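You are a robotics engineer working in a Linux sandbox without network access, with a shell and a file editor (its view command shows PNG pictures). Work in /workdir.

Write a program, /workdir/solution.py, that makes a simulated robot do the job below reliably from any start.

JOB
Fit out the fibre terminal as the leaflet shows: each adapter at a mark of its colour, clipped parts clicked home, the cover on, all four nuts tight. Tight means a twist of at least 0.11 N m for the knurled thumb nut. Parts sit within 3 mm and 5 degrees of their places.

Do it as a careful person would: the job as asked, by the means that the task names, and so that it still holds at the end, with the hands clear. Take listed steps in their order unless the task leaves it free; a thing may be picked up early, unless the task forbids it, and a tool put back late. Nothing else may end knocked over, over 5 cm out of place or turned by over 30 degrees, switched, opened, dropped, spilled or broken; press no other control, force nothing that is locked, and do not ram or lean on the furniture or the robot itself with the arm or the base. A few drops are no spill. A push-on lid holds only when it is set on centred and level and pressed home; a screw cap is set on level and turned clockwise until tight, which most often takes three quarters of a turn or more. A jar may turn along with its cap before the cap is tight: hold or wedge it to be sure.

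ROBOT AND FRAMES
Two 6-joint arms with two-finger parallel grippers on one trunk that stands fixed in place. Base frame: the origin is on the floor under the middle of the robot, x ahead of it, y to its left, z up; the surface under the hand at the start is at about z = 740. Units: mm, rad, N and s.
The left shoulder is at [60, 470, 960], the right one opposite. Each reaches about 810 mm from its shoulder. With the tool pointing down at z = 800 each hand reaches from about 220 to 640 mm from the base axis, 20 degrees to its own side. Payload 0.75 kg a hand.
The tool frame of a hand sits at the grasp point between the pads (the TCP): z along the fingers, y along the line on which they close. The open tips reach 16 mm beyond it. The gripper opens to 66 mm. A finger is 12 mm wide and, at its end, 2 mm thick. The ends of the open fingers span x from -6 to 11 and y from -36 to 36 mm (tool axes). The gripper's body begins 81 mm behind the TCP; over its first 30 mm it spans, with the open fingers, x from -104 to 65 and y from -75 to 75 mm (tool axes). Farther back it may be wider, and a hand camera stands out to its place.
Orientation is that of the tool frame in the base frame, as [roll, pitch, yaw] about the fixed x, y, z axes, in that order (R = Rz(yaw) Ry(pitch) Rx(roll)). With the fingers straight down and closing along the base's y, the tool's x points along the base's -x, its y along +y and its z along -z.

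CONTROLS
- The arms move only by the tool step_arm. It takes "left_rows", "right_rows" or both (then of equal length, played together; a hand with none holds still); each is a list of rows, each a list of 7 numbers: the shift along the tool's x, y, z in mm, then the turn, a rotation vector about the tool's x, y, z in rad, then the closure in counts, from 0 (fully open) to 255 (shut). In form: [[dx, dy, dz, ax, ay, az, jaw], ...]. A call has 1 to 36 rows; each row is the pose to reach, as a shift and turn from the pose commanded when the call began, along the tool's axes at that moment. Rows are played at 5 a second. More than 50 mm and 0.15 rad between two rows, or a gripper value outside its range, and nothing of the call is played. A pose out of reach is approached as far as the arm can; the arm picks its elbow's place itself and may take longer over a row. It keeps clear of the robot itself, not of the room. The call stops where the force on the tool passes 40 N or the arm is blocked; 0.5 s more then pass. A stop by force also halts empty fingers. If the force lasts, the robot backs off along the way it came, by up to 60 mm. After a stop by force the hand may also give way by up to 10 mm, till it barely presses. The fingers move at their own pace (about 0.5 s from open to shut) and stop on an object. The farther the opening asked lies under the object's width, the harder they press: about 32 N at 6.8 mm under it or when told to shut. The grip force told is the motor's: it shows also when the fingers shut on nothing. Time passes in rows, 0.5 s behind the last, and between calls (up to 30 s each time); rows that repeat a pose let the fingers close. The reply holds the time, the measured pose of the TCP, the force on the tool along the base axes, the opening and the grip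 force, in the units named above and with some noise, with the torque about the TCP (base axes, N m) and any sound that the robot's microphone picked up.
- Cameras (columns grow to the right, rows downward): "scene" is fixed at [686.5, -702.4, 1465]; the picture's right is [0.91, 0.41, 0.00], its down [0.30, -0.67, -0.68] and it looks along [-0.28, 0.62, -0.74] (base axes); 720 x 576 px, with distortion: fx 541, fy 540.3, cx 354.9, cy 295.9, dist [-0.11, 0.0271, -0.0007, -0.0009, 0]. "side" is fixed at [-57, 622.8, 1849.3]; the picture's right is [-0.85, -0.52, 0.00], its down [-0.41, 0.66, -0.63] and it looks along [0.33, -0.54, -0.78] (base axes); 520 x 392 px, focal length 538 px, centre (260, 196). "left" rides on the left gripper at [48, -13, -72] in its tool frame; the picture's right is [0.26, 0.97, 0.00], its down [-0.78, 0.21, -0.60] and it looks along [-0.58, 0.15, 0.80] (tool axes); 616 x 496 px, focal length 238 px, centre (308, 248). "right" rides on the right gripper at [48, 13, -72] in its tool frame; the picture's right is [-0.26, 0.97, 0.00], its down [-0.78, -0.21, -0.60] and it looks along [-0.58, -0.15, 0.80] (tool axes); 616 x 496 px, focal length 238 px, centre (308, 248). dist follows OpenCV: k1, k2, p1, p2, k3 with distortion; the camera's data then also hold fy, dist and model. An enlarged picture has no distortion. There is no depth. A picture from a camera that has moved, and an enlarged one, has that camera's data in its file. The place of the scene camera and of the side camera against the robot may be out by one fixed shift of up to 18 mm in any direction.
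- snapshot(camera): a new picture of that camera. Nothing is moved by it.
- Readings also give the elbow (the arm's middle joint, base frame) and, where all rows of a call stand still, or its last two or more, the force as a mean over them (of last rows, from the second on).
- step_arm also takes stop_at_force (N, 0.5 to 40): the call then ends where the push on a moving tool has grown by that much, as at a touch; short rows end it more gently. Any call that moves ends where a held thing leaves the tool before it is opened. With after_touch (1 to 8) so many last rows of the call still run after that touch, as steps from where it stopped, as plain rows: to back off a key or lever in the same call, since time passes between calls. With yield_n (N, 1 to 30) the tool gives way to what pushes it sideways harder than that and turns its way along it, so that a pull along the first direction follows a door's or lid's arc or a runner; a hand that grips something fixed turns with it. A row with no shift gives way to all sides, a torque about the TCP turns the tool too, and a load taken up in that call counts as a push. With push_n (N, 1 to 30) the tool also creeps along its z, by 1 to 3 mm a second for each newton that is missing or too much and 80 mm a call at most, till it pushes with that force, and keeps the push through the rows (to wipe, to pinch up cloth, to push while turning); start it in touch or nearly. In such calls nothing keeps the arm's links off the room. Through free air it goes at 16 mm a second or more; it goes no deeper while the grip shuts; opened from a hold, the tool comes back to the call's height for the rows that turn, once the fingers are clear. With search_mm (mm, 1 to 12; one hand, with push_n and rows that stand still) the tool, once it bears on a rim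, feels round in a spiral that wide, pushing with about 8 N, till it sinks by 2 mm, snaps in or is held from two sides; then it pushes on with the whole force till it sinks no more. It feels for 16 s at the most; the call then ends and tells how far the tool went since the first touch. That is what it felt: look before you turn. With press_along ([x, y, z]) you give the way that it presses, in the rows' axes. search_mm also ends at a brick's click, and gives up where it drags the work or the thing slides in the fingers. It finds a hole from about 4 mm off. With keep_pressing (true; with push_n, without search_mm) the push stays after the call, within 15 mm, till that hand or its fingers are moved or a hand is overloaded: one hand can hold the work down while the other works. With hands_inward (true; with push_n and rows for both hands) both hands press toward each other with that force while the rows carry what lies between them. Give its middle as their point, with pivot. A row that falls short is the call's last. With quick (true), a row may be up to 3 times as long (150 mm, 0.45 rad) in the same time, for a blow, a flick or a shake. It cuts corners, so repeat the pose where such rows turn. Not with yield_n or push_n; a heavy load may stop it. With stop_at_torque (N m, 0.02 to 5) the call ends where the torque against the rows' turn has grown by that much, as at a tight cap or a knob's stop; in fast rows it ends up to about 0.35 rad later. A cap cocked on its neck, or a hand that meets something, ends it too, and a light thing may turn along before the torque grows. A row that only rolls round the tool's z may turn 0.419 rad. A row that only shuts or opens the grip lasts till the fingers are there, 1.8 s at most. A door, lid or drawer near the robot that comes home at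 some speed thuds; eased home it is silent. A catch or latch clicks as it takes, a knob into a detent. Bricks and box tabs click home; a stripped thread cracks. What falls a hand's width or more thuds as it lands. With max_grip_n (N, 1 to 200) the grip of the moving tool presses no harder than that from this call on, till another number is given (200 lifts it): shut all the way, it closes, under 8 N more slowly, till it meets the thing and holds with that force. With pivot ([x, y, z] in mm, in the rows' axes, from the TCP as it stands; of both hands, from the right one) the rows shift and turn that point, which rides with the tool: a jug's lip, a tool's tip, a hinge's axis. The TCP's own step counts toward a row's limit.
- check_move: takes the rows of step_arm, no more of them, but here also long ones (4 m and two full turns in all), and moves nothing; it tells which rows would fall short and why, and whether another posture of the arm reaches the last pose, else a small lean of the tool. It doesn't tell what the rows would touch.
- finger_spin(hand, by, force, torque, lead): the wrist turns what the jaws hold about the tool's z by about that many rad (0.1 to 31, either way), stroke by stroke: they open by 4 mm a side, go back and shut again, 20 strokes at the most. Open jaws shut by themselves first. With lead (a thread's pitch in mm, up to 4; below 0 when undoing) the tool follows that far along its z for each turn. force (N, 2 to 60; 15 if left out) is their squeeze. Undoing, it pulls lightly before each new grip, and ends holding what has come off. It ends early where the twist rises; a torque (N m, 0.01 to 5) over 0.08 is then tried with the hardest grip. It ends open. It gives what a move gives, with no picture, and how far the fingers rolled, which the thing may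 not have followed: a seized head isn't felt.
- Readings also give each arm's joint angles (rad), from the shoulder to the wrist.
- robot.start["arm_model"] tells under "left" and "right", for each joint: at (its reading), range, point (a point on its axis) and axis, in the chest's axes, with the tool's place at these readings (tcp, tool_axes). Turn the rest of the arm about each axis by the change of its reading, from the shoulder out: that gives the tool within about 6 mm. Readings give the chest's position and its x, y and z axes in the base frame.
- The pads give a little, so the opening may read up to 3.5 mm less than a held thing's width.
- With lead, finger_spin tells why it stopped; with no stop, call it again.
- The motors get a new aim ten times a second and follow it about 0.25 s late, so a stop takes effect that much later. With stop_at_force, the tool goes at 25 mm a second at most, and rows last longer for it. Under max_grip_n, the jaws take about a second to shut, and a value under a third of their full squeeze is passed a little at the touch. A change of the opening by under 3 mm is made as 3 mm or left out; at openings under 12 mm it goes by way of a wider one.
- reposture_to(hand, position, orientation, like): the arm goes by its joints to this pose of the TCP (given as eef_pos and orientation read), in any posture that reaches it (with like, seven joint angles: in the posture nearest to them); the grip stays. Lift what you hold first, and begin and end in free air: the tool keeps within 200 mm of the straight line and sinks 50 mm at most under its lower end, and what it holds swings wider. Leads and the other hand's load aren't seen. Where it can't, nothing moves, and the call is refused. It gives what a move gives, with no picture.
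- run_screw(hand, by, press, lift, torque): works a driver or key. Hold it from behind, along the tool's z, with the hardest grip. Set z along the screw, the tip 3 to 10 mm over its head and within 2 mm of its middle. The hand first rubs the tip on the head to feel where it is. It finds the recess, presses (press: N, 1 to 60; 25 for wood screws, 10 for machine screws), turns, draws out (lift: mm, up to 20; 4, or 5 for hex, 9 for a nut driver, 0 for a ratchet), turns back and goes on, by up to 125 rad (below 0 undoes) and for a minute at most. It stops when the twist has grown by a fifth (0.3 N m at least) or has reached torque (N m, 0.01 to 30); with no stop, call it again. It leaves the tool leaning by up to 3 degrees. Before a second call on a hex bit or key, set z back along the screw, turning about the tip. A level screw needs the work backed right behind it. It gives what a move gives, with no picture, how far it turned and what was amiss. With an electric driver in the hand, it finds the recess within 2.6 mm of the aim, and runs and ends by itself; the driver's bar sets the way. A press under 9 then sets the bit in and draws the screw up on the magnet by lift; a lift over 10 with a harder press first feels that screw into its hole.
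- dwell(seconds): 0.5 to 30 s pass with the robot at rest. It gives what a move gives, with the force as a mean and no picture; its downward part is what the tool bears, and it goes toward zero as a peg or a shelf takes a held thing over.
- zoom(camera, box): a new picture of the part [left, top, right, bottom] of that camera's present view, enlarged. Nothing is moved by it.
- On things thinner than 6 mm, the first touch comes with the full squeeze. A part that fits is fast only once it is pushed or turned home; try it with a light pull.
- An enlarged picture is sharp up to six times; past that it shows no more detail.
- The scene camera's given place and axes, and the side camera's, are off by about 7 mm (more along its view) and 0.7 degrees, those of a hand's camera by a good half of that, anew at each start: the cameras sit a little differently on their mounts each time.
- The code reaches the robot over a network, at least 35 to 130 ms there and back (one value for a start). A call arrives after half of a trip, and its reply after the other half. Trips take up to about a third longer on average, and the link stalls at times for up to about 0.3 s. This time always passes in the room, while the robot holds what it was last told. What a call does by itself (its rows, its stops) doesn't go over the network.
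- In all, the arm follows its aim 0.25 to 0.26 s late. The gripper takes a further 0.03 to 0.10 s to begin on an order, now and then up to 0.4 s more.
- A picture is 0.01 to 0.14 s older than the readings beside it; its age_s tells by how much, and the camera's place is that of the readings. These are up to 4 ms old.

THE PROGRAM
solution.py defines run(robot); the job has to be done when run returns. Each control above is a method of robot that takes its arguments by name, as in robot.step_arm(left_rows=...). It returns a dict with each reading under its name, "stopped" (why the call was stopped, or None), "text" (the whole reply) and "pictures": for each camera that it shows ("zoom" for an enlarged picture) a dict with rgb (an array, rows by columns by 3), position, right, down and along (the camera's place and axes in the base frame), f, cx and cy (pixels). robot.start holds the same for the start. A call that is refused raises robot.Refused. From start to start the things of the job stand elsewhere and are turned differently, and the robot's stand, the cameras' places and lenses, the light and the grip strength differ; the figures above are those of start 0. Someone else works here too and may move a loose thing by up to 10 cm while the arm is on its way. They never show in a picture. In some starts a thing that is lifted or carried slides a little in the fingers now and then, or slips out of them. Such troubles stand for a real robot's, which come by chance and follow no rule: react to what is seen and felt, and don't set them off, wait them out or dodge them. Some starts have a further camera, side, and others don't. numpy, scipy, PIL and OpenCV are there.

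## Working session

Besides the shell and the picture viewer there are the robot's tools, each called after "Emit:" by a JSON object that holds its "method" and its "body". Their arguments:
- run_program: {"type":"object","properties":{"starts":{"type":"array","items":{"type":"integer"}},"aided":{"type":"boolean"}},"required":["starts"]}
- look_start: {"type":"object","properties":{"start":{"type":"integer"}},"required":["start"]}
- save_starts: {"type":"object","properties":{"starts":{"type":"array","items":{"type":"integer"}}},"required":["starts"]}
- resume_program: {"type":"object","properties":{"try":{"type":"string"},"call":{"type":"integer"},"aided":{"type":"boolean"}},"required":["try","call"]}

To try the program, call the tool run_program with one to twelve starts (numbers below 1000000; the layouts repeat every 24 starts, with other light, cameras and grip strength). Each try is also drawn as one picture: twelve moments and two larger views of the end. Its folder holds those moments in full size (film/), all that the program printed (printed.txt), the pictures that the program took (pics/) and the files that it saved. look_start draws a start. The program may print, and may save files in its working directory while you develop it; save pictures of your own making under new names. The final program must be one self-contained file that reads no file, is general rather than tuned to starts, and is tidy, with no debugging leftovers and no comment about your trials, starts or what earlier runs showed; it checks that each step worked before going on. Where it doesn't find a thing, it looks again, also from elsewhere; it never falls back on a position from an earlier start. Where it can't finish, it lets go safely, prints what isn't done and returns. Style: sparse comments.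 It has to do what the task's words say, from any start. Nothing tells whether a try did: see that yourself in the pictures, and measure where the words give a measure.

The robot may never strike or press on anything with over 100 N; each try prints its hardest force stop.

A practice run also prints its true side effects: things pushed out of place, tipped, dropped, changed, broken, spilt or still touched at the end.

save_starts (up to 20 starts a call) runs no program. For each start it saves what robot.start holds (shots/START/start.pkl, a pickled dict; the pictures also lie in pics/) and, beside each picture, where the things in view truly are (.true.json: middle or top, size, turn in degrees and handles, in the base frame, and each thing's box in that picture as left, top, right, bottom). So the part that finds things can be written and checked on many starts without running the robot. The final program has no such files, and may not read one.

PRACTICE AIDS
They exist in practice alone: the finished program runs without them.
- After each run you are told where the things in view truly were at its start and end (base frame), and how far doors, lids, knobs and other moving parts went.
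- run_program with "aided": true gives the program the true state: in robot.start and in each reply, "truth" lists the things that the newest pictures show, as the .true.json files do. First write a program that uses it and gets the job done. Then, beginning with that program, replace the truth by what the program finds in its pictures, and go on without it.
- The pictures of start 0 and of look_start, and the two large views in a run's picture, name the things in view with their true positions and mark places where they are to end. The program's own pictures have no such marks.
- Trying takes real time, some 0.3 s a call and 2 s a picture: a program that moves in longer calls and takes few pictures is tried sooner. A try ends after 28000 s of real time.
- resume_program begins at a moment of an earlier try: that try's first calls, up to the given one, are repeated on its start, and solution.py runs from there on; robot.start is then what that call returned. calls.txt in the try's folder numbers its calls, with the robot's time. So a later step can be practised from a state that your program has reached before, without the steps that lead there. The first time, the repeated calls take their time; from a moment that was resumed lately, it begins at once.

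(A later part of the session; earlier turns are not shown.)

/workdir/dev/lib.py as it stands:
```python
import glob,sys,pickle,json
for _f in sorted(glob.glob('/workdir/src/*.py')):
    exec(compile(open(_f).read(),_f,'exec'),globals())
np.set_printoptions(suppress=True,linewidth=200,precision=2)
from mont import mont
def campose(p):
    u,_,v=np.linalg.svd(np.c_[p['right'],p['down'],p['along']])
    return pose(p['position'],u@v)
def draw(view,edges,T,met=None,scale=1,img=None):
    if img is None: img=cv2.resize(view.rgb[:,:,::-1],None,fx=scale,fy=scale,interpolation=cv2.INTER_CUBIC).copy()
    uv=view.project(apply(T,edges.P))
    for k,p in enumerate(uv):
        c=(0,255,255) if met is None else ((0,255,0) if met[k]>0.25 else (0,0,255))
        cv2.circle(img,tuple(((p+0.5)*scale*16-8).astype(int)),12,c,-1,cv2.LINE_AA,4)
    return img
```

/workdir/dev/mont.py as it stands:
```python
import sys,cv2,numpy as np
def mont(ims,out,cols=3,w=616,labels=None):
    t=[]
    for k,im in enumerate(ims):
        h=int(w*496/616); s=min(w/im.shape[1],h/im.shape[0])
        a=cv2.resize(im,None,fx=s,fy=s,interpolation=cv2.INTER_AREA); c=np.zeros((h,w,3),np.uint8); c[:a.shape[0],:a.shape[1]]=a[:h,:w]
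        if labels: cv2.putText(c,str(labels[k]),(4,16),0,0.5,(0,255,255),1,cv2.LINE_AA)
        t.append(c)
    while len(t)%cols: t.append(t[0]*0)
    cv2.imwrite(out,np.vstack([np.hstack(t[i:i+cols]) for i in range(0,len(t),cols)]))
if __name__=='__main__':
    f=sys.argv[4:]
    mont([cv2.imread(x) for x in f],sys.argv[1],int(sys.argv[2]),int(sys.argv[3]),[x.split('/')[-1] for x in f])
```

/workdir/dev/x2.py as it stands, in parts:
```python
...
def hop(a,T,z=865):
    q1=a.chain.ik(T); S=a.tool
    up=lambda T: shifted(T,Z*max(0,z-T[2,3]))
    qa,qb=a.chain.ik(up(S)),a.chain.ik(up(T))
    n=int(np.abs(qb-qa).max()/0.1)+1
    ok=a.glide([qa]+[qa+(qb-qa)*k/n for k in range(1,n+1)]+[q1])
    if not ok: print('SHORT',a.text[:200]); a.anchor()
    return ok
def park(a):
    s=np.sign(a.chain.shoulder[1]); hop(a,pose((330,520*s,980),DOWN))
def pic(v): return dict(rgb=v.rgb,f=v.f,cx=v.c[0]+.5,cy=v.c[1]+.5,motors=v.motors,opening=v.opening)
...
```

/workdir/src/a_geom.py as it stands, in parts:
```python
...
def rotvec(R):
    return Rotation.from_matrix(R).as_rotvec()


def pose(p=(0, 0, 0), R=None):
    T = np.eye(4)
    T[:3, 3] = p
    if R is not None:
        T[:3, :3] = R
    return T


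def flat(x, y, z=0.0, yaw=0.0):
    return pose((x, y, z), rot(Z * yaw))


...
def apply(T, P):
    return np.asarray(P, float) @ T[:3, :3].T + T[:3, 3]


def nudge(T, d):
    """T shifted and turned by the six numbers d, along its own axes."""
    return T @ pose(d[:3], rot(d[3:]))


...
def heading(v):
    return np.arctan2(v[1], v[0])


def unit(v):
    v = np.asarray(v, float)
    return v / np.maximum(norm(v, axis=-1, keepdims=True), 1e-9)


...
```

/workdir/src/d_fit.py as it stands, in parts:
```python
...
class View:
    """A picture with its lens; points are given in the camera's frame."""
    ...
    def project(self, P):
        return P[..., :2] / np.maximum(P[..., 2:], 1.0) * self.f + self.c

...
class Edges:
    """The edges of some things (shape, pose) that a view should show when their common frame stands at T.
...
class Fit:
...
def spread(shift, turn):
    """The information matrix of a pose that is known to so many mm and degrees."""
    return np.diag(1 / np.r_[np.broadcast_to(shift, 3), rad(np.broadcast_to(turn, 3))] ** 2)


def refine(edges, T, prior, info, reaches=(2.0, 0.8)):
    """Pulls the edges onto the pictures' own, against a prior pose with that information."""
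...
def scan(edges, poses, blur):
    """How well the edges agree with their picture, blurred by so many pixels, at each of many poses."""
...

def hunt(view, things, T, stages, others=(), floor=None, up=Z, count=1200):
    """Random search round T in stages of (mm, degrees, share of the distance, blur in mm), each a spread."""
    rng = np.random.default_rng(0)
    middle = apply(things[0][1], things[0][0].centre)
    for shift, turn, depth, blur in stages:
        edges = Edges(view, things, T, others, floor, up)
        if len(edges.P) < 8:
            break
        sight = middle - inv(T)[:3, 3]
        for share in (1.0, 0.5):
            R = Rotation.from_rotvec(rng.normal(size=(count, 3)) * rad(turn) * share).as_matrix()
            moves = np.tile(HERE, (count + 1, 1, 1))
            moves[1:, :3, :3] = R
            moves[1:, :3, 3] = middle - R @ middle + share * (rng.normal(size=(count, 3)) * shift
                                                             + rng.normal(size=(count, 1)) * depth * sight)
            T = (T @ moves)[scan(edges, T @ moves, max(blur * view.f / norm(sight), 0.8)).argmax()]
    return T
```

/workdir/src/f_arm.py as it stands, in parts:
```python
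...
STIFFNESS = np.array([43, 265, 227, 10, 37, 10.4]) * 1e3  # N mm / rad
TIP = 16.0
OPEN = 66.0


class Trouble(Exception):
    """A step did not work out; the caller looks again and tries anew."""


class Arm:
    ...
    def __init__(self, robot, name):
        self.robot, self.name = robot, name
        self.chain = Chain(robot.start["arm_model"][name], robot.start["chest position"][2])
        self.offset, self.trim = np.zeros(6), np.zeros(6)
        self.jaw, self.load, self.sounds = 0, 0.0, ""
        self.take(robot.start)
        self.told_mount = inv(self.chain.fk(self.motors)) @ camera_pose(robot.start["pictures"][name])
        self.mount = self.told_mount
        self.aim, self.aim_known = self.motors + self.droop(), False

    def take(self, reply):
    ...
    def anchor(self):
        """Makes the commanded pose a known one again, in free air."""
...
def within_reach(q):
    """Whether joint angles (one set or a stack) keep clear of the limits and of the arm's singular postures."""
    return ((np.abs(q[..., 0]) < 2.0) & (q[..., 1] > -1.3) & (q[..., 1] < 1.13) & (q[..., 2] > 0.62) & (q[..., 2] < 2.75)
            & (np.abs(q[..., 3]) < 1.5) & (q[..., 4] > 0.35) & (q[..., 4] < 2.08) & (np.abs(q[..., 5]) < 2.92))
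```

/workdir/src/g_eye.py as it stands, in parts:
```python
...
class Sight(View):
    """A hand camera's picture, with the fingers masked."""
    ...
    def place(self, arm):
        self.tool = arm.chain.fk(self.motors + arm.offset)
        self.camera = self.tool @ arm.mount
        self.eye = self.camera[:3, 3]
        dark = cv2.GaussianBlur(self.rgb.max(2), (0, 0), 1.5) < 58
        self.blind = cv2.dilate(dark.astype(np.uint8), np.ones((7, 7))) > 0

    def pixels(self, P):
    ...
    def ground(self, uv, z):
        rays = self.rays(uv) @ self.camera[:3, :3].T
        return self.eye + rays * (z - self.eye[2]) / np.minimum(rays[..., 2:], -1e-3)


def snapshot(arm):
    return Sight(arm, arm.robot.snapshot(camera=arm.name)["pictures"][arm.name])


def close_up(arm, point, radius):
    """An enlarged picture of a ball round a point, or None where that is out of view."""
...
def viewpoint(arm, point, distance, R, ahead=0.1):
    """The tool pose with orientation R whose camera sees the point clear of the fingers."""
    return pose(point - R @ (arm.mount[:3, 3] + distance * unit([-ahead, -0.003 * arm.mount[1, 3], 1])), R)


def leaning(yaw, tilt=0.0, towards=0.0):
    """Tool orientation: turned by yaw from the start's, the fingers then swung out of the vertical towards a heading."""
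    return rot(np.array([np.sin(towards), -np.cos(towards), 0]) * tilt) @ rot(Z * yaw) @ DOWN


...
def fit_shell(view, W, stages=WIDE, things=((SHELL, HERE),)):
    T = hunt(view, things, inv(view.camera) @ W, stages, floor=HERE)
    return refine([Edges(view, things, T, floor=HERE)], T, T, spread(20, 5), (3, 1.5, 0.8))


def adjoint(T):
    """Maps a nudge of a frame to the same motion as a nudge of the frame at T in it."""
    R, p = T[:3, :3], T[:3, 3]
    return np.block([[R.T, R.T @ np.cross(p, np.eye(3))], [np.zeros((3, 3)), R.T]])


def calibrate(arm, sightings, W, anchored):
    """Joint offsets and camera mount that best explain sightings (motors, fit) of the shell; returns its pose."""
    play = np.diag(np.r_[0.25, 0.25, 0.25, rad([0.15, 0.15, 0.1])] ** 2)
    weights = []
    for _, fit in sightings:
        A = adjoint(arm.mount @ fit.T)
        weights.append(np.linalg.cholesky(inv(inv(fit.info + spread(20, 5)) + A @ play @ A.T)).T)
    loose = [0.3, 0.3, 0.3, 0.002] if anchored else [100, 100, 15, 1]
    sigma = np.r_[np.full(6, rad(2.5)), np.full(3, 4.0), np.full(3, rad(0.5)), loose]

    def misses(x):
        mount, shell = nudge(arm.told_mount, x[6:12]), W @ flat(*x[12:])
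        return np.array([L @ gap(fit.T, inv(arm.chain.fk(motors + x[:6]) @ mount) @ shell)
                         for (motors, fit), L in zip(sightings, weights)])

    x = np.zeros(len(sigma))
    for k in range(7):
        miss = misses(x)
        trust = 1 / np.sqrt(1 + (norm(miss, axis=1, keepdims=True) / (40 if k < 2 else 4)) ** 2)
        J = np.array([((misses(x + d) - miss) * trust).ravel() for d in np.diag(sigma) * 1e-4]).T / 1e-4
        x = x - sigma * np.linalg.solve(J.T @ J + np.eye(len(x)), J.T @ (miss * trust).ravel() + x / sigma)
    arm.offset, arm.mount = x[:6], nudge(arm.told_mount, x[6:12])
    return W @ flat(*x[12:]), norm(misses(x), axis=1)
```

View /tmp/m.png

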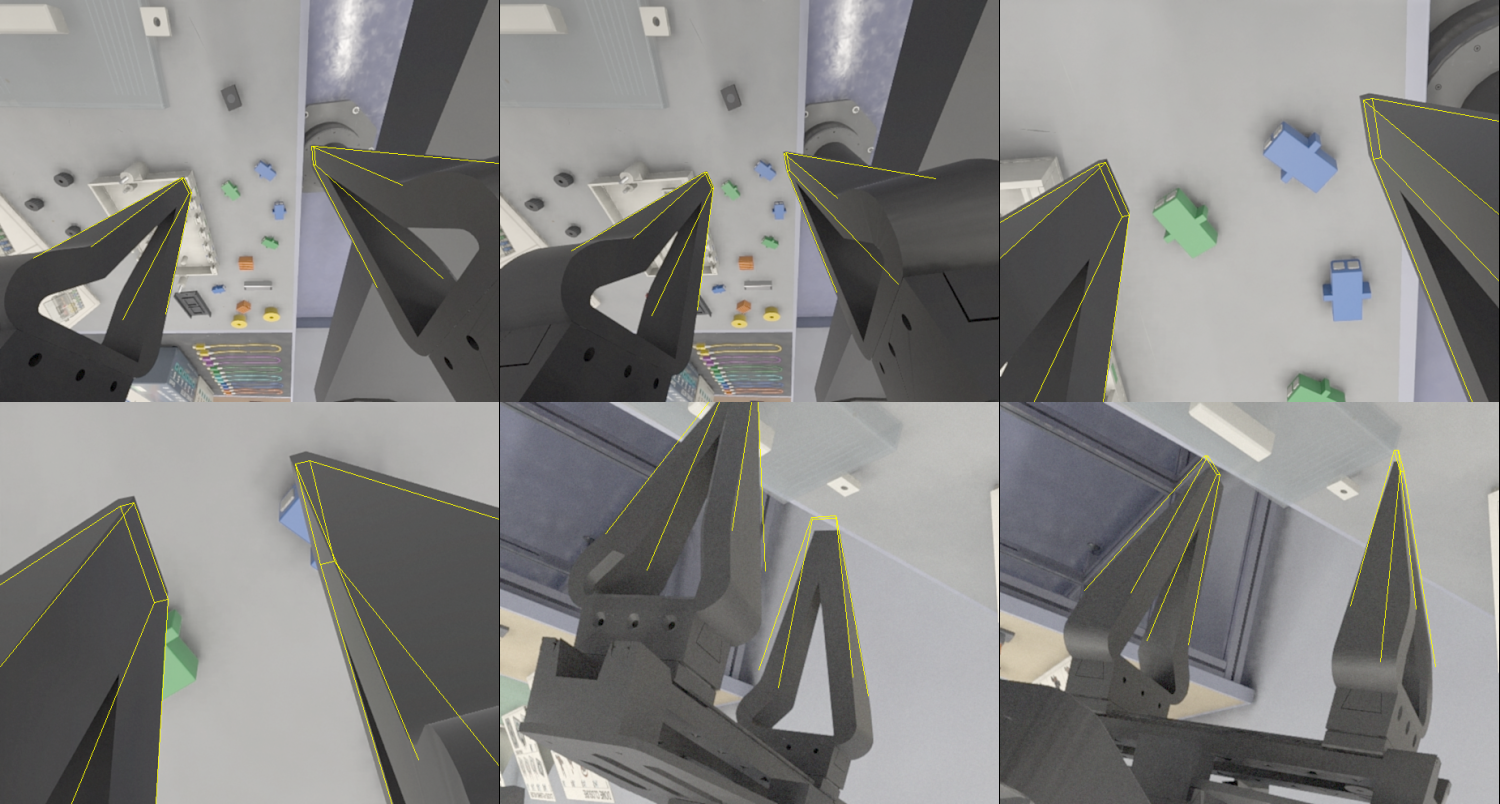

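```bash
cd /workdir && python3 - <<'EOF'
s=open('src/g_eye.py').read()
a=s.index('def calibrate(')
s=s[:a]+'''def calibrate(arms, W):
    """Joint offsets and camera mounts that best explain the arms' sightings of the shell; returns its pose."""
    play = np.diag(np.r_[0.15, 0.15, 0.15, rad([0.12, 0.12, 0.08])] ** 2)
    root = lambda covariance: np.linalg.cholesky(inv(covariance)).T
    rows = []
    for k, arm in enumerate(arms):
        for motors, fit in arm.sightings:
            A = np.eye(6) if motors is None else adjoint(arm.mount @ fit.T)
            rows.append((k, motors, fit.T, root(inv(fit.info + spread(20, 5)) + A @ play @ A.T)))
    sigma = np.r_[100, 100, 2, 1, np.tile(np.r_[rad([1, 0.5, 0.5, 3, 1, 3]), 4, 4, 6, rad([0.4, 0.4, 0.4])], len(arms))]
    W = flat(W[0, 3], W[1, 3], TABLE, heading(W[:, 0]))

    def misses(x):
        shell, own = W @ flat(*x[:4]), x[4:].reshape(-1, 2, 6)
        to_camera = [inv(nudge(arm.told_mount, d[1])) for arm, d in zip(arms, own)]
        return np.array([L @ gap(T, to_camera[k] if motors is None else
                                 to_camera[k] @ inv(arms[k].chain.fk(motors + own[k, 0])) @ shell)
                         for k, motors, T, L in rows])

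    x = np.r_[np.zeros(4), np.ravel([(arm.offset, gap(arm.told_mount, arm.mount)) for arm in arms])]
    for scale in (40, 20, 8, 4, 4):
        miss = misses(x)
        trust = 1 / np.sqrt(1 + (norm(miss, axis=1, keepdims=True) / scale) ** 2)
        J = np.array([((misses(x + d) - miss) * trust).ravel() for d in np.diag(sigma) * 1e-4]).T / 1e-4
        x = x - sigma * np.linalg.solve(J.T @ J + np.eye(len(x)), J.T @ (miss * trust).ravel() + x / sigma)
    for arm, (offset, mount) in zip(arms, x[4:].reshape(-1, 2, 6)):
        arm.offset, arm.mount = offset, nudge(arm.told_mount, mount)
    return W @ flat(*x[:4]), norm(misses(x), axis=1)
'''
s=s.replace('''    T = hunt(view, things, inv(view.camera) @ W, stages, floor=HERE)
    return refine([Edges(view, things, T, floor=HERE)], T, T, spread(20, 5), (3, 1.5, 0.8))
''','''    edges = lambda T: Edges(view, things, T, floor=HERE)
    T = hunt(edges, inv(view.camera) @ W, SHELL.centre, stages)
    return refine([edges(T)], T, T, spread(20, 5), (3, 1.5, 0.8))


class FingerEdges(Edges):
    """The outlines of the fingers' ends, for a tool at T in the camera's frame."""

    def __init__(self, view, T):
        self.view, P, D = view, [], []
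        for side in (-1, 1):
            corners = finger(view.opening, side, (TIP, -15))
            ring = cv2.convexHull(view.project(apply(T, corners)).astype(np.float32), returnPoints=False)[:, 0]
            for i, j in zip(ring, np.roll(ring, -1)):
                if min(i, j) < 4 and i ^ j in (1, 2, 4):
                    s = np.linspace(0.1, 0.9, int(norm(corners[j] - corners[i]) / 1.2) + 1)
                    P.append(corners[i] + s[:, None] * (corners[j] - corners[i]))
                    D.append(np.tile(unit(corners[j] - corners[i]), (len(s), 1)))
        self.P, self.D = np.vstack(P), np.vstack(D)
        self.change, self.weight = -np.ones_like(self.P), np.ones(len(self.P))
        self.sure = self.weight > 0


def fit_fingers(arm, view):
    """Where the tool lies in its camera's frame."""
    view.blind = np.zeros_like(view.blind)
    told = inv(arm.told_mount)
    stages = ((4, 0, 0.05, 2.5), (1.5, 0, 0.02, 1.0), (0.5, 0, 0.01, 0.4))
    T = hunt(lambda T: FingerEdges(view, T), told, Z * TIP, stages)
    return refine([FingerEdges(view, T)], T, told, spread(8, 0.4), (1.5, 0.8, 0.5))
''')
s=s.replace('''        dark = cv2.GaussianBlur(self.rgb.max(2), (0, 0), 1.5) < 58
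        self.blind = cv2.dilate(dark.astype(np.uint8), np.ones((7, 7))) > 0
''','''        blind = np.zeros(self.rgb.shape[:2], np.uint8)
        for side in (-1, 1):
            C = apply(inv(arm.mount), finger(self.opening, side, (TIP, -58), 0.5))
            cv2.fillConvexPoly(blind, cv2.convexHull(np.clip(self.project(C), -3e4, 3e4).astype(np.int32)), 1)
        self.blind = cv2.dilate(blind, np.ones((3, 3))) > 0
''')
open('src/g_eye.py','w').write(s)
s=open('src/d_fit.py').read()
a=s.index('def hunt(')
s=s[:a]+'''def hunt(edges_at, T, middle, stages, count=1200):
    """Random search round T in stages of spreads (mm, degrees, share of the distance) and blur (mm)."""
    rng = np.random.default_rng(0)
    for shift, turn, depth, blur in stages:
        edges = edges_at(T)
        if len(edges.P) < 8:
            break
        sight = middle - inv(T)[:3, 3]
        for share in (1.0, 0.5):
            R = Rotation.from_rotvec(rng.normal(size=(count, 3)) * rad(turn) * share).as_matrix()
            moves = np.tile(HERE, (count + 1, 1, 1))
            moves[1:, :3, :3] = R
            moves[1:, :3, 3] = middle - R @ middle + share * (rng.normal(size=(count, 3)) * shift
                                                             + rng.normal(size=(count, 1)) * depth * sight)
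            T = (T @ moves)[scan(edges, T @ moves, max(blur * edges.view.f / norm(sight), 0.8)).argmax()]
    return T
'''
open('src/d_fit.py','w').write(s)
s=open('src/f_arm.py').read()
s=s.replace('''TIP = 16.0
OPEN = 66.0
''','''TIP, OPEN, PAD_X = 16.3, 66.0, 3.3
TABLE = 740.0


def finger(opening, side, levels, margin=0.0):
    """Corners of a finger's tapering cross-section at some heights along the tool's z."""
    rows = []
    for z in levels:
        back = TIP - z
        xs = (-1.6 - 0.362 * back - margin, 8.3 + 0.2 * back + margin)
        ys = (0.1 + 0.102 * back - margin, 1.4 + 0.435 * back + margin)
        rows += [(x, side * (opening / 2 + y), z + margin) for x in xs for y in ys]
    return np.array(rows)
''').replace("        self.jaw, self.load, self.sounds = 0, 0.0, \"\"\n","        self.jaw, self.load, self.sightings = 0, 0.0, []\n")
open('src/f_arm.py','w').write(s)
EOF
cd dev && cat > t9.py <<'EOF'
from lib import *
TR={3:(461,-176,-91),4:(460,-70,-90),7:(405,-105,-88)}
def sight(a,p):
    v=Sight.__new__(Sight); View.__init__(v,p); v.motors,v.opening=p['motors'],p['opening']; v.place(a); return v
if __name__=='__main__':
  ims=[];cal={}
  for s in TR:
    L,R,W,log=pickle.load(open(f'/workdir/runs/010_start{s}/log.pkl','rb'))
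    W0=flat(*TR[s][:2],740,rad(TR[s][2]))
    for a in(R,L): a.sightings=[(d['pic']['motors'],Fit(d['T'],1,1,d['info'])) for d in log if d['kind']=='shell' and d['hand']==a.name]
    W,res=calibrate([R,L],W0); k=0
    for a in(R,L): n=len(a.sightings); a.sightings=[x for x,r in zip(a.sightings,res[k:]) if r<6]; k+=n
    W,res=calibrate([R,L],W0)
    print(s,'W',W[:3,3]-W0[:3,3],'%.2f'%np.degrees(heading(W[:,0])-heading(W0[:,0])),'res',np.median(res).round(1),res.max().round(1))
    for a in(R,L):
        print(' ',a.name,'off',np.degrees(a.offset),'mount',gap(a.told_mount,a.mount)*[1,1,1,57,57,57])
        for d in [d for d in log if d['hand']==a.name and d['kind']=='shell'][:4]:
            v=sight(a,d['pic']); f=fit_fingers(a,v); tip=apply(a.mount@f.T,Z*TIP)-Z*TIP
            print('     sup %.2f'%f.support,'tip miss',tip,np.degrees(rotvec((a.mount@f.T)[:3,:3])),np.sqrt(np.diag(inv(f.info+spread(8,.4))))[:3])
        v=sight(a,d['pic']); im=v.rgb[:,:,::-1].copy(); im[v.blind,2]+=60; ims.append(draw(v,f.edges[0],f.T,f.met,img=im))
    cal[s]=(L,R,W)
  pickle.dump(cal,open('cal10b.pkl','wb'))
  mont(ims,'/tmp/m.png',3,450)
EOF
python3 t9.py
```

```text
3 W [ 0.45  1.25 -0.23] 0.01 res 1.5 3.7
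  right off [ 1.64  0.37 -0.27 -3.79 -0.68 -4.13] mount [ 0.56  1.5  -1.85  0.28  0.07 -0.05]
     sup 0.94 tip miss [ 0.18 -0.5  -0.37] [-0.26  0.02 -0.25] [0.07 0.09 0.17]
     sup 0.93 tip miss [ 0.21 -0.55 -0.29] [-0.28  0.1  -0.33] [0.07 0.1  0.17]
     sup 1.00 tip miss [ 0.2  -0.5  -0.36] [-0.18  0.13 -0.22] [0.06 0.09 0.17]
     sup 0.98 tip miss [ 0.23 -0.57 -0.41] [-0.27  0.09 -0.36] [0.07 0.09 0.17]
  left off [-0.54  0.13  0.18  1.91 -0.36 -0.73] mount [-0.75 -0.04 -0.85 -0.32 -0.1  -0.08]
     sup 1.00 tip miss [-0.23 -0.25 -0.75] [ 0.36 -0.24  0.01] [0.07 0.09 0.17]
     sup 1.00 tip miss [-0.19 -0.25 -0.73] [ 0.46 -0.16  0.07] [0.07 0.09 0.17]
     sup 1.00 tip miss [-0.21 -0.26 -0.67] [ 0.37 -0.19  0.03] [0.07 0.09 0.17]
     sup 1.00 tip miss [-0.24 -0.26 -0.66] [ 0.33 -0.23  0.01] [0.07 0.09 0.17]
4 W [ 2.41 -2.53  0.56] -0.12 res 1.2 4.9
  right off [-0.64 -0.28  0.1   0.67  0.07 -3.9 ] mount [ 1.14  1.69 -6.76 -0.24  0.03 -0.08]
     sup 1.00 tip miss [0.12 0.23 0.17] [-0.24 -0.08  0.18] [0.07 0.09 0.18]
     sup 1.00 tip miss [0.12 0.18 0.12] [-0.23 -0.14  0.15] [0.07 0.09 0.19]
     sup 1.00 tip miss [0.06 0.2  0.22] [-0.18 -0.2   0.21] [0.07 0.09 0.19]
     sup 1.00 tip miss [0.1  0.19 0.16] [-0.27 -0.15  0.16] [0.07 0.09 0.19]
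  left off [ 1.09 -0.05 -0.16 -3.19 -0.78  0.27] mount [-8.62  2.44  1.39  0.32 -0.14 -0.01]
     sup 1.00 tip miss [ 1.08 -0.28 -1.56] [ 0.23 -0.02  0.34] [0.07 0.08 0.18]
     sup 1.00 tip miss [ 1.07 -0.28 -1.48] [0.24 0.02 0.33] [0.07 0.08 0.18]
     sup 1.00 tip miss [ 1.07 -0.29 -1.53] [ 0.33 -0.05  0.38] [0.07 0.08 0.18]
     sup 0.79 tip miss [ 1.12 -0.28 -1.49] [0.43 0.06 0.44] [0.09 0.08 0.22]
7 W [-0.82  0.92 -0.06] 0.00 res 1.2 3.9
  right off [-0.9  -0.04 -0.07  2.2   0.65 -2.52] mount [-1.67 -2.01 11.07 -0.32 -0.49 -0.41]
     sup 0.98 tip miss [-0.26  0.4  -0.05] [ 0.03 -0.13 -0.17] [0.05 0.09 0.14]
     sup 0.68 tip miss [-1.92  1.55  4.49] [-0.15 -0.45  0.37] [0.09 0.12 0.24]
     sup 0.99 tip miss [-0.31  0.44  0.07] [ 0.1  -0.19 -0.12] [0.05 0.09 0.14]
     sup 0.99 tip miss [-0.32  0.43  0.03] [ 0.16 -0.18 -0.08] [0.05 0.09 0.14]
  left off [ 0.74 -0.07  0.04 -1.67  0.64  2.94] mount [-3.41 -0.18 -6.85 -0.15  0.08  0.16]
     sup 1.00 tip miss [ 0.03  0.73 -1.21] [ 0.27 -0.12  0.25] [0.08 0.09 0.19]
     sup 1.00 tip miss [ 0.    0.7  -1.08] [ 0.08 -0.04  0.14] [0.08 0.09 0.19]
     sup 1.00 tip miss [ 0.04  0.66 -1.12] [ 0.18 -0.02  0.16] [0.08 0.09 0.19]
     sup 0.97 tip miss [-0.    0.73 -1.12] [ 0.17 -0.04  0.2 ] [0.08 0.09 0.19]
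```

View /tmp/m.png

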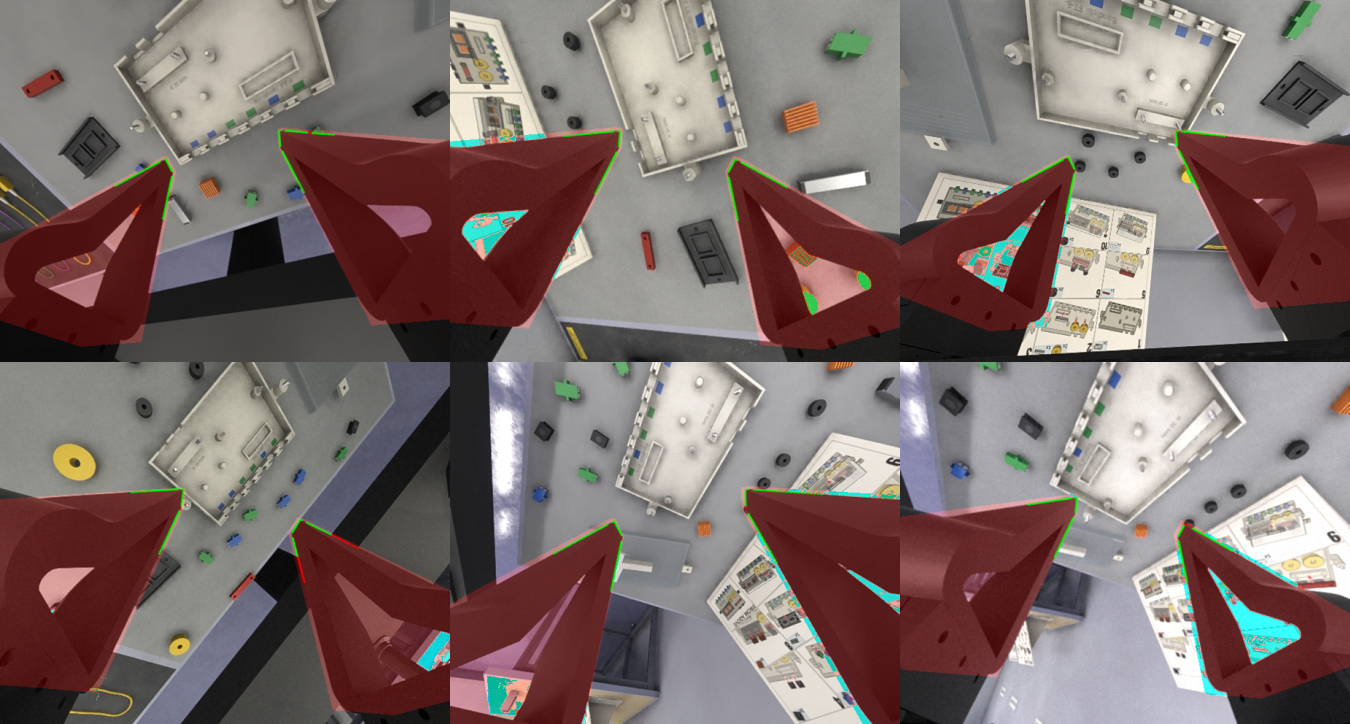

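```bash
cd /workdir
python3 - <<'EOF'
s=open('src/g_eye.py').read()
s=s.replace('''            C = apply(inv(arm.mount), finger(self.opening, side, (TIP, -58), 0.5))
            cv2.fillConvexPoly(blind, cv2.convexHull(np.clip(self.project(C), -3e4, 3e4).astype(np.int32)), 1)
''','''            for levels in ((TIP, -45), (-45, -55, -65, -75, -85)):
                C = apply(inv(arm.mount), finger(self.opening, side, levels, 0.5))
                cv2.fillConvexPoly(blind, cv2.convexHull(self.project(C[C[:, 2] > 5]).astype(np.int32)), 1)
''')
open('src/g_eye.py','w').write(s)
s=open('src/f_arm.py').read()
s=s.replace('''class Trouble(''','''def gripper(opening):
    """Points on the hand's hull: fingers, rail, camera and the bulge opposite it."""
    fingers = [finger(opening, side, (TIP, 9, 0, -12, -28, -45, -60)) for side in (-1, 1)]
    body = [(x, y, -81) for x in (-28, 0, 28) for y in range(-75, 76, 25)]
    body += [(x, y, -60) for x in (38, 60) for y in (-26, 0, 26)] + [(68, y, -85) for y in (-26, 0, 26)]
    body += [(x, y, z) for x, z in ((-55, -81), (-80, -81), (-104, -81), (-104, -125)) for y in (-32, 0, 32)]
    return np.vstack(fingers + [body, [(x, y, -150) for x in (-35, 35) for y in (-35, 35)]])


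class Trouble(''')
open('src/f_arm.py','w').write(s)
EOF
cat > solution.py <<'EOF'
import sys; sys.path.insert(0,'/workdir/dev')
from x2 import *
def run(robot):
    log=[]; L,R,W=pickle.load(open('/workdir/dev/cal10b.pkl','rb'))[3]
    for a in(L,R): a.robot=robot; a.take(robot.start); a.jaw=0; a.anchor()
    rng=np.random.default_rng(0); G=gripper(66)
    def views(a,name,P,rad_,dirs,dist=185):
        for el,az in dirs:
            best=None
            for k in range(400):
                T=viewpoint(a,np.array(P,float),dist+k/8,leaning(rng.uniform(-PI,PI),rad(el+rng.normal(0,3+k/50)),rad(az+rng.normal(0,5+k/10))),0.15); Q=apply(T,G)
                if within_reach(a.chain.ik(T)) and Q[:,2].min()>793 and Q[:,0].max()<640 and not ((Q[:,0]<180)&(Q[:,2]<850)).any(): best=T; break
            if best is None: print('skip',name,el,az); continue
            hop(a,best,880); v=close_up(a,P,rad_)
            if v is not None: log.append(dict(kind=name,hand=a.name,pic=pic(v),P=P))
    try:
        park(L)
        views(R,'adapter',(344,-241,745),19,[(5,0),(45,20),(45,110),(40,-70)])
        views(R,'grommet',(324,-354,746),15,[(5,0),(48,15),(48,100),(45,-60)])
        views(R,'nut',(620,-187,747),14,[(25,20),(45,20),(62,20)])
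        views(R,'cover',(486,-431,757),125,[(5,0),(35,0),(40,90),(40,-80)],290)
        views(R,'tab',(376,-418,765),25,[(5,0),(45,0),(45,80),(45,-80)])
        views(R,'handle',(486,-431,768),35,[(5,0),(45,0),(45,80)])
        views(R,'splitter',(326,-12,746),32,[(5,0),(45,90),(45,20)])
        hop(R,pose((350,-60,980),leaning(.8))); v=snapshot(R); c=v.rgb.astype(float)
        m=((c[...,0]>1.6*c[...,1])&(c[...,1]>1.45*c[...,2])&(c[...,0]>110)).astype(np.uint8); n,l,st,ce=cv2.connectedComponentsWithStats(m)
        H=[v.ground(ce[k],748) for k in range(1,n) if st[k,4]>120]; print('holders',H)
        for P in H[:1]: views(R,'holder',P,20,[(5,0),(45,90),(45,20)])
        park(R)
        for P in H[:2]: views(L,'holder',P,20,[(10,-60),(48,-90),(48,-20),(45,-140)])
        views(L,'splitter',(326,-12,746),32,[(48,-90),(45,-140)])
        views(L,'spool',(385,131,748),25,[(5,0),(40,-40),(60,-40)])
        views(L,'deck',(483,61,745),55,[(10,-40),(45,-90),(45,0),(50,-45)])
        views(L,'clamp',(581,45,744),37,[(20,-40),(45,-90),(50,-10)])
    finally:
        pickle.dump(log,open('log.pkl','wb'))
EOF
```

```text
(no output)
```

Emit:
{"method": "run_program", "body": {"starts": [3]}}

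```text
start 3: the program ran to its end; ended at 364 s after 150 calls; force stops 0; side effects: none; picture: runs/011_start3/film.png
truly, at the start (base frame, mm): terminal shell middle [461.0, -176.0, 764.0], turned -91.0 degrees; cable clamp middle [581.0, 45.0, 744.0], turned 78.0 degrees; splice deck middle [483.0, 61.0, 745.0], turned 96.0 degrees; clear terminal cover middle [486.0, -431.0, 757.0], turned 173.0 degrees; blue adapter middle [410.0, -3.0, 745.0], turned -74.0 degrees; blue adapter middle [294.0, -266.0, 745.0], turned 46.0 degrees; green adapter middle [295.0, -133.0, 745.0], turned -126.0 degrees; green adapter middle [313.0, -457.0, 745.0], turned -3.0 degrees; blue adapter middle [278.0, -199.0, 745.0], turned -1.0 degrees; green adapter middle [344.0, -241.0, 745.0], turned 29.0 degrees; cable grommet middle [591.0, -125.0, 746.0], turned 147.0 degrees; cable grommet middle [324.0, -354.0, 746.0], turned 104.0 degrees; fibre spool middle [305.0, 98.0, 748.0], turned 164.0 degrees; fibre spool middle [385.0, 131.0, 748.0], turned 42.0 degrees; splitter module middle [326.0, -12.0, 746.0], turned -2.0 degrees; knurled thumb nut middle [620.0, -187.0, 747.0], turned 167.0 degrees
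truly, at the end (base frame, mm): terminal shell middle [461.0, -176.0, 764.0], turned -91.0 degrees; cable clamp middle [581.0, 45.0, 744.0], turned 78.0 degrees; splice deck middle [483.0, 61.0, 745.0], turned 96.0 degrees; clear terminal cover middle [486.0, -431.0, 757.0], turned 173.0 degrees; blue adapter middle [410.0, -3.0, 745.0], turned -74.0 degrees; blue adapter middle [294.0, -266.0, 745.0], turned 46.0 degrees; green adapter middle [295.0, -133.0, 745.0], turned -126.0 degrees; green adapter middle [313.0, -457.0, 745.0], turned -3.0 degrees; blue adapter middle [278.0, -199.0, 745.0], turned -1.0 degrees; green adapter middle [344.0, -241.0, 745.0], turned 29.0 degrees; cable grommet middle [591.0, -125.0, 746.0], turned 147.0 degrees; cable grommet middle [324.0, -354.0, 746.0], turned 104.0 degrees; fibre spool middle [305.0, 98.0, 748.0], turned 164.0 degrees; fibre spool middle [385.0, 131.0, 748.0], turned 42.0 degrees; splitter module middle [326.0, -12.0, 746.0], turned -2.0 degrees; knurled thumb nut middle [620.0, -187.0, 747.0], turned 167.0 degrees
holders [array([340.18, -86.7 , 748.  ]), array([367.67,  61.32, 748.  ])]
SHORT time_s: 215.6
left_eef_pos: [331.5, 516.1, 981.6]
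left_orientation: [-3.112, 0.009, -3.136]
left_contact_force: [0.4, -0.2, 0.0]
left_torque: [0.01, 0.04, -0.02]
left_opening: 66.0
left_gripper_force:
```

```bash
cd /workdir/dev && cat > t10.py <<'EOF'
from lib import *
log=pickle.load(open('/workdir/runs/011_start3/log.pkl','rb'))
sel=[(i,d) for i,d in enumerate(log) if d['kind'] in sys.argv[3:]]
g=lambda d:(255*(d['pic']['rgb'][:,:,::-1]/255.)**0.65).astype(np.uint8)
mont([g(d) for i,d in sel],'/tmp/m.png',int(sys.argv[1]),int(sys.argv[2]),[f"{i} {d['kind']}" for i,d in sel])
EOF
python3 t10.py 5 340 adapter grommet nut splitter spool
```

```text
(no output)
```

View /tmp/m.png

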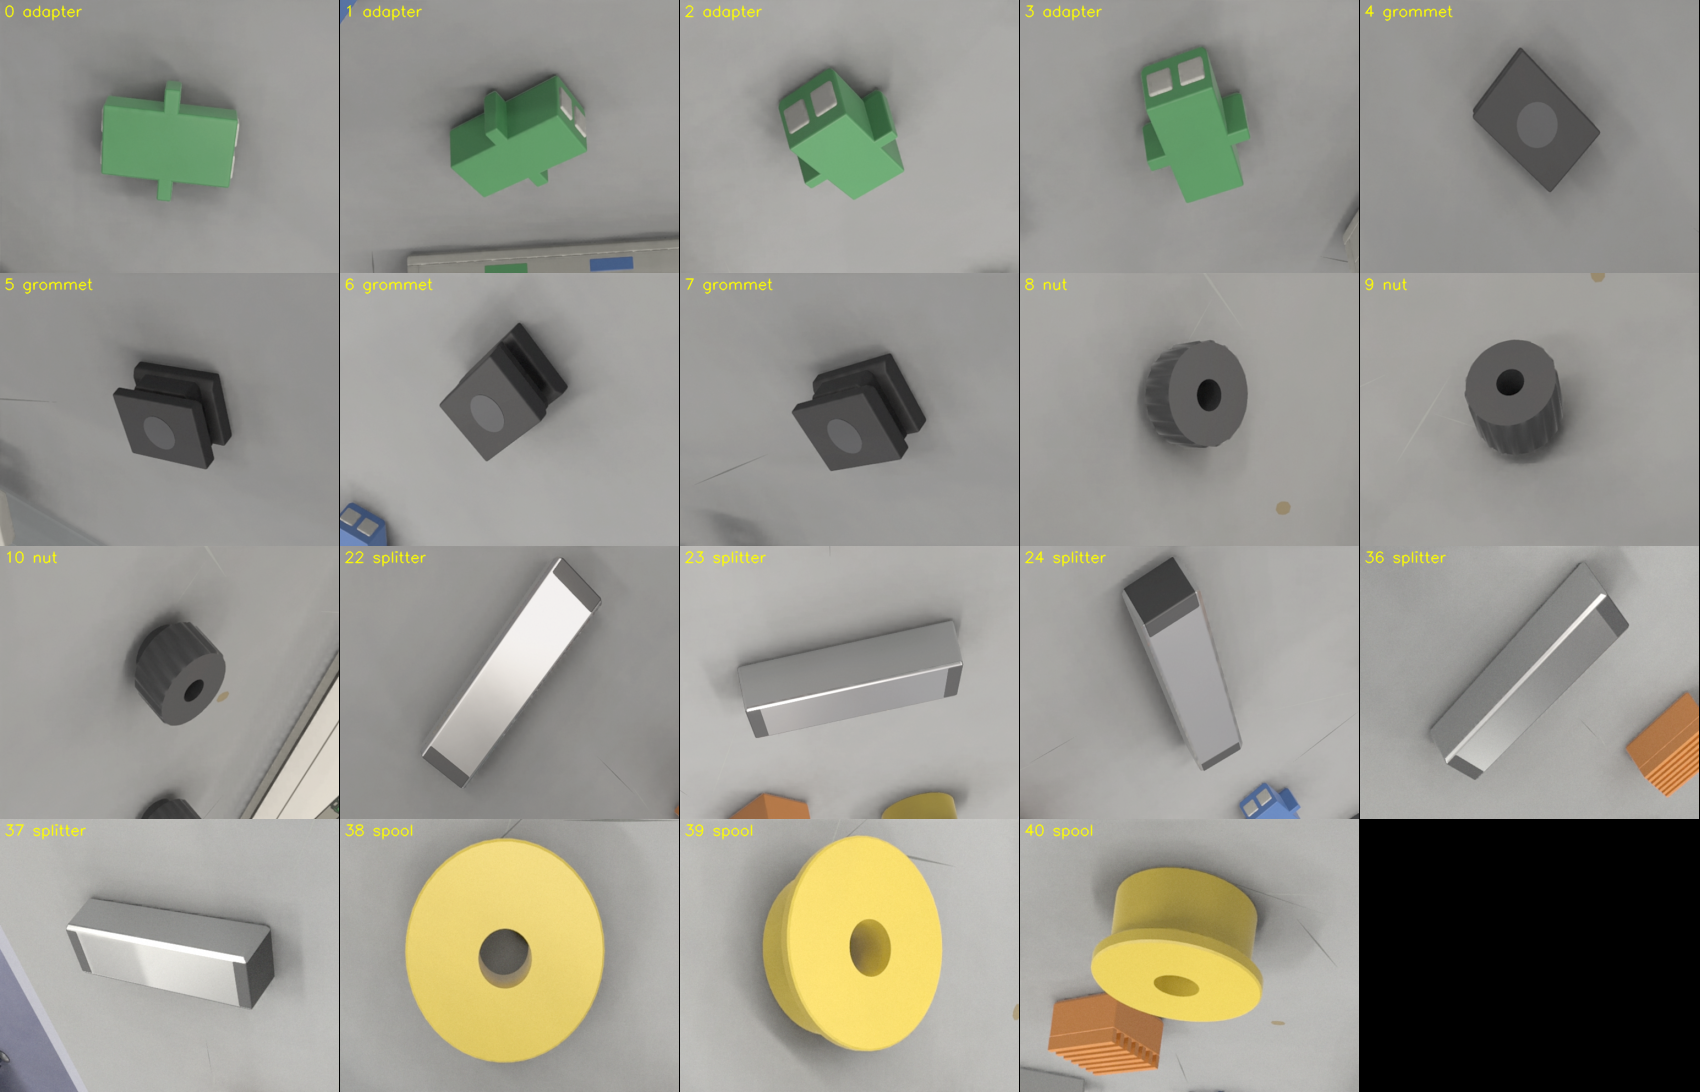

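```bash
cd /workdir/dev && python3 t10.py 5 340 holder deck clamp && cp /tmp/m.png /tmp/m1.png && python3 t10.py 4 400 cover tab handle && python3 - <<'EOF'
from lib import *
log=pickle.load(open('/workdir/runs/011_start3/log.pkl','rb'))
g=lambda d,c:cv2.resize(np.clip(d['pic']['rgb'][c[1]-125:c[1]+125,c[0]-140:c[0]+140,::-1]*3.5,0,255).astype(np.uint8),None,fx=1.4,fy=1.4)
row=np.hstack([g(log[5],(315,255)),g(log[6],(300,215)),g(log[7],(325,255)),g(log[10],(325,230))])
m=cv2.imread('/tmp/m.png'); row=cv2.resize(row,(m.shape[1],int(row.shape[0]*m.shape[1]/row.shape[1])))
cv2.imwrite('/tmp/m.png',np.vstack([m,row]))
EOF
```

```text
(no output)
```

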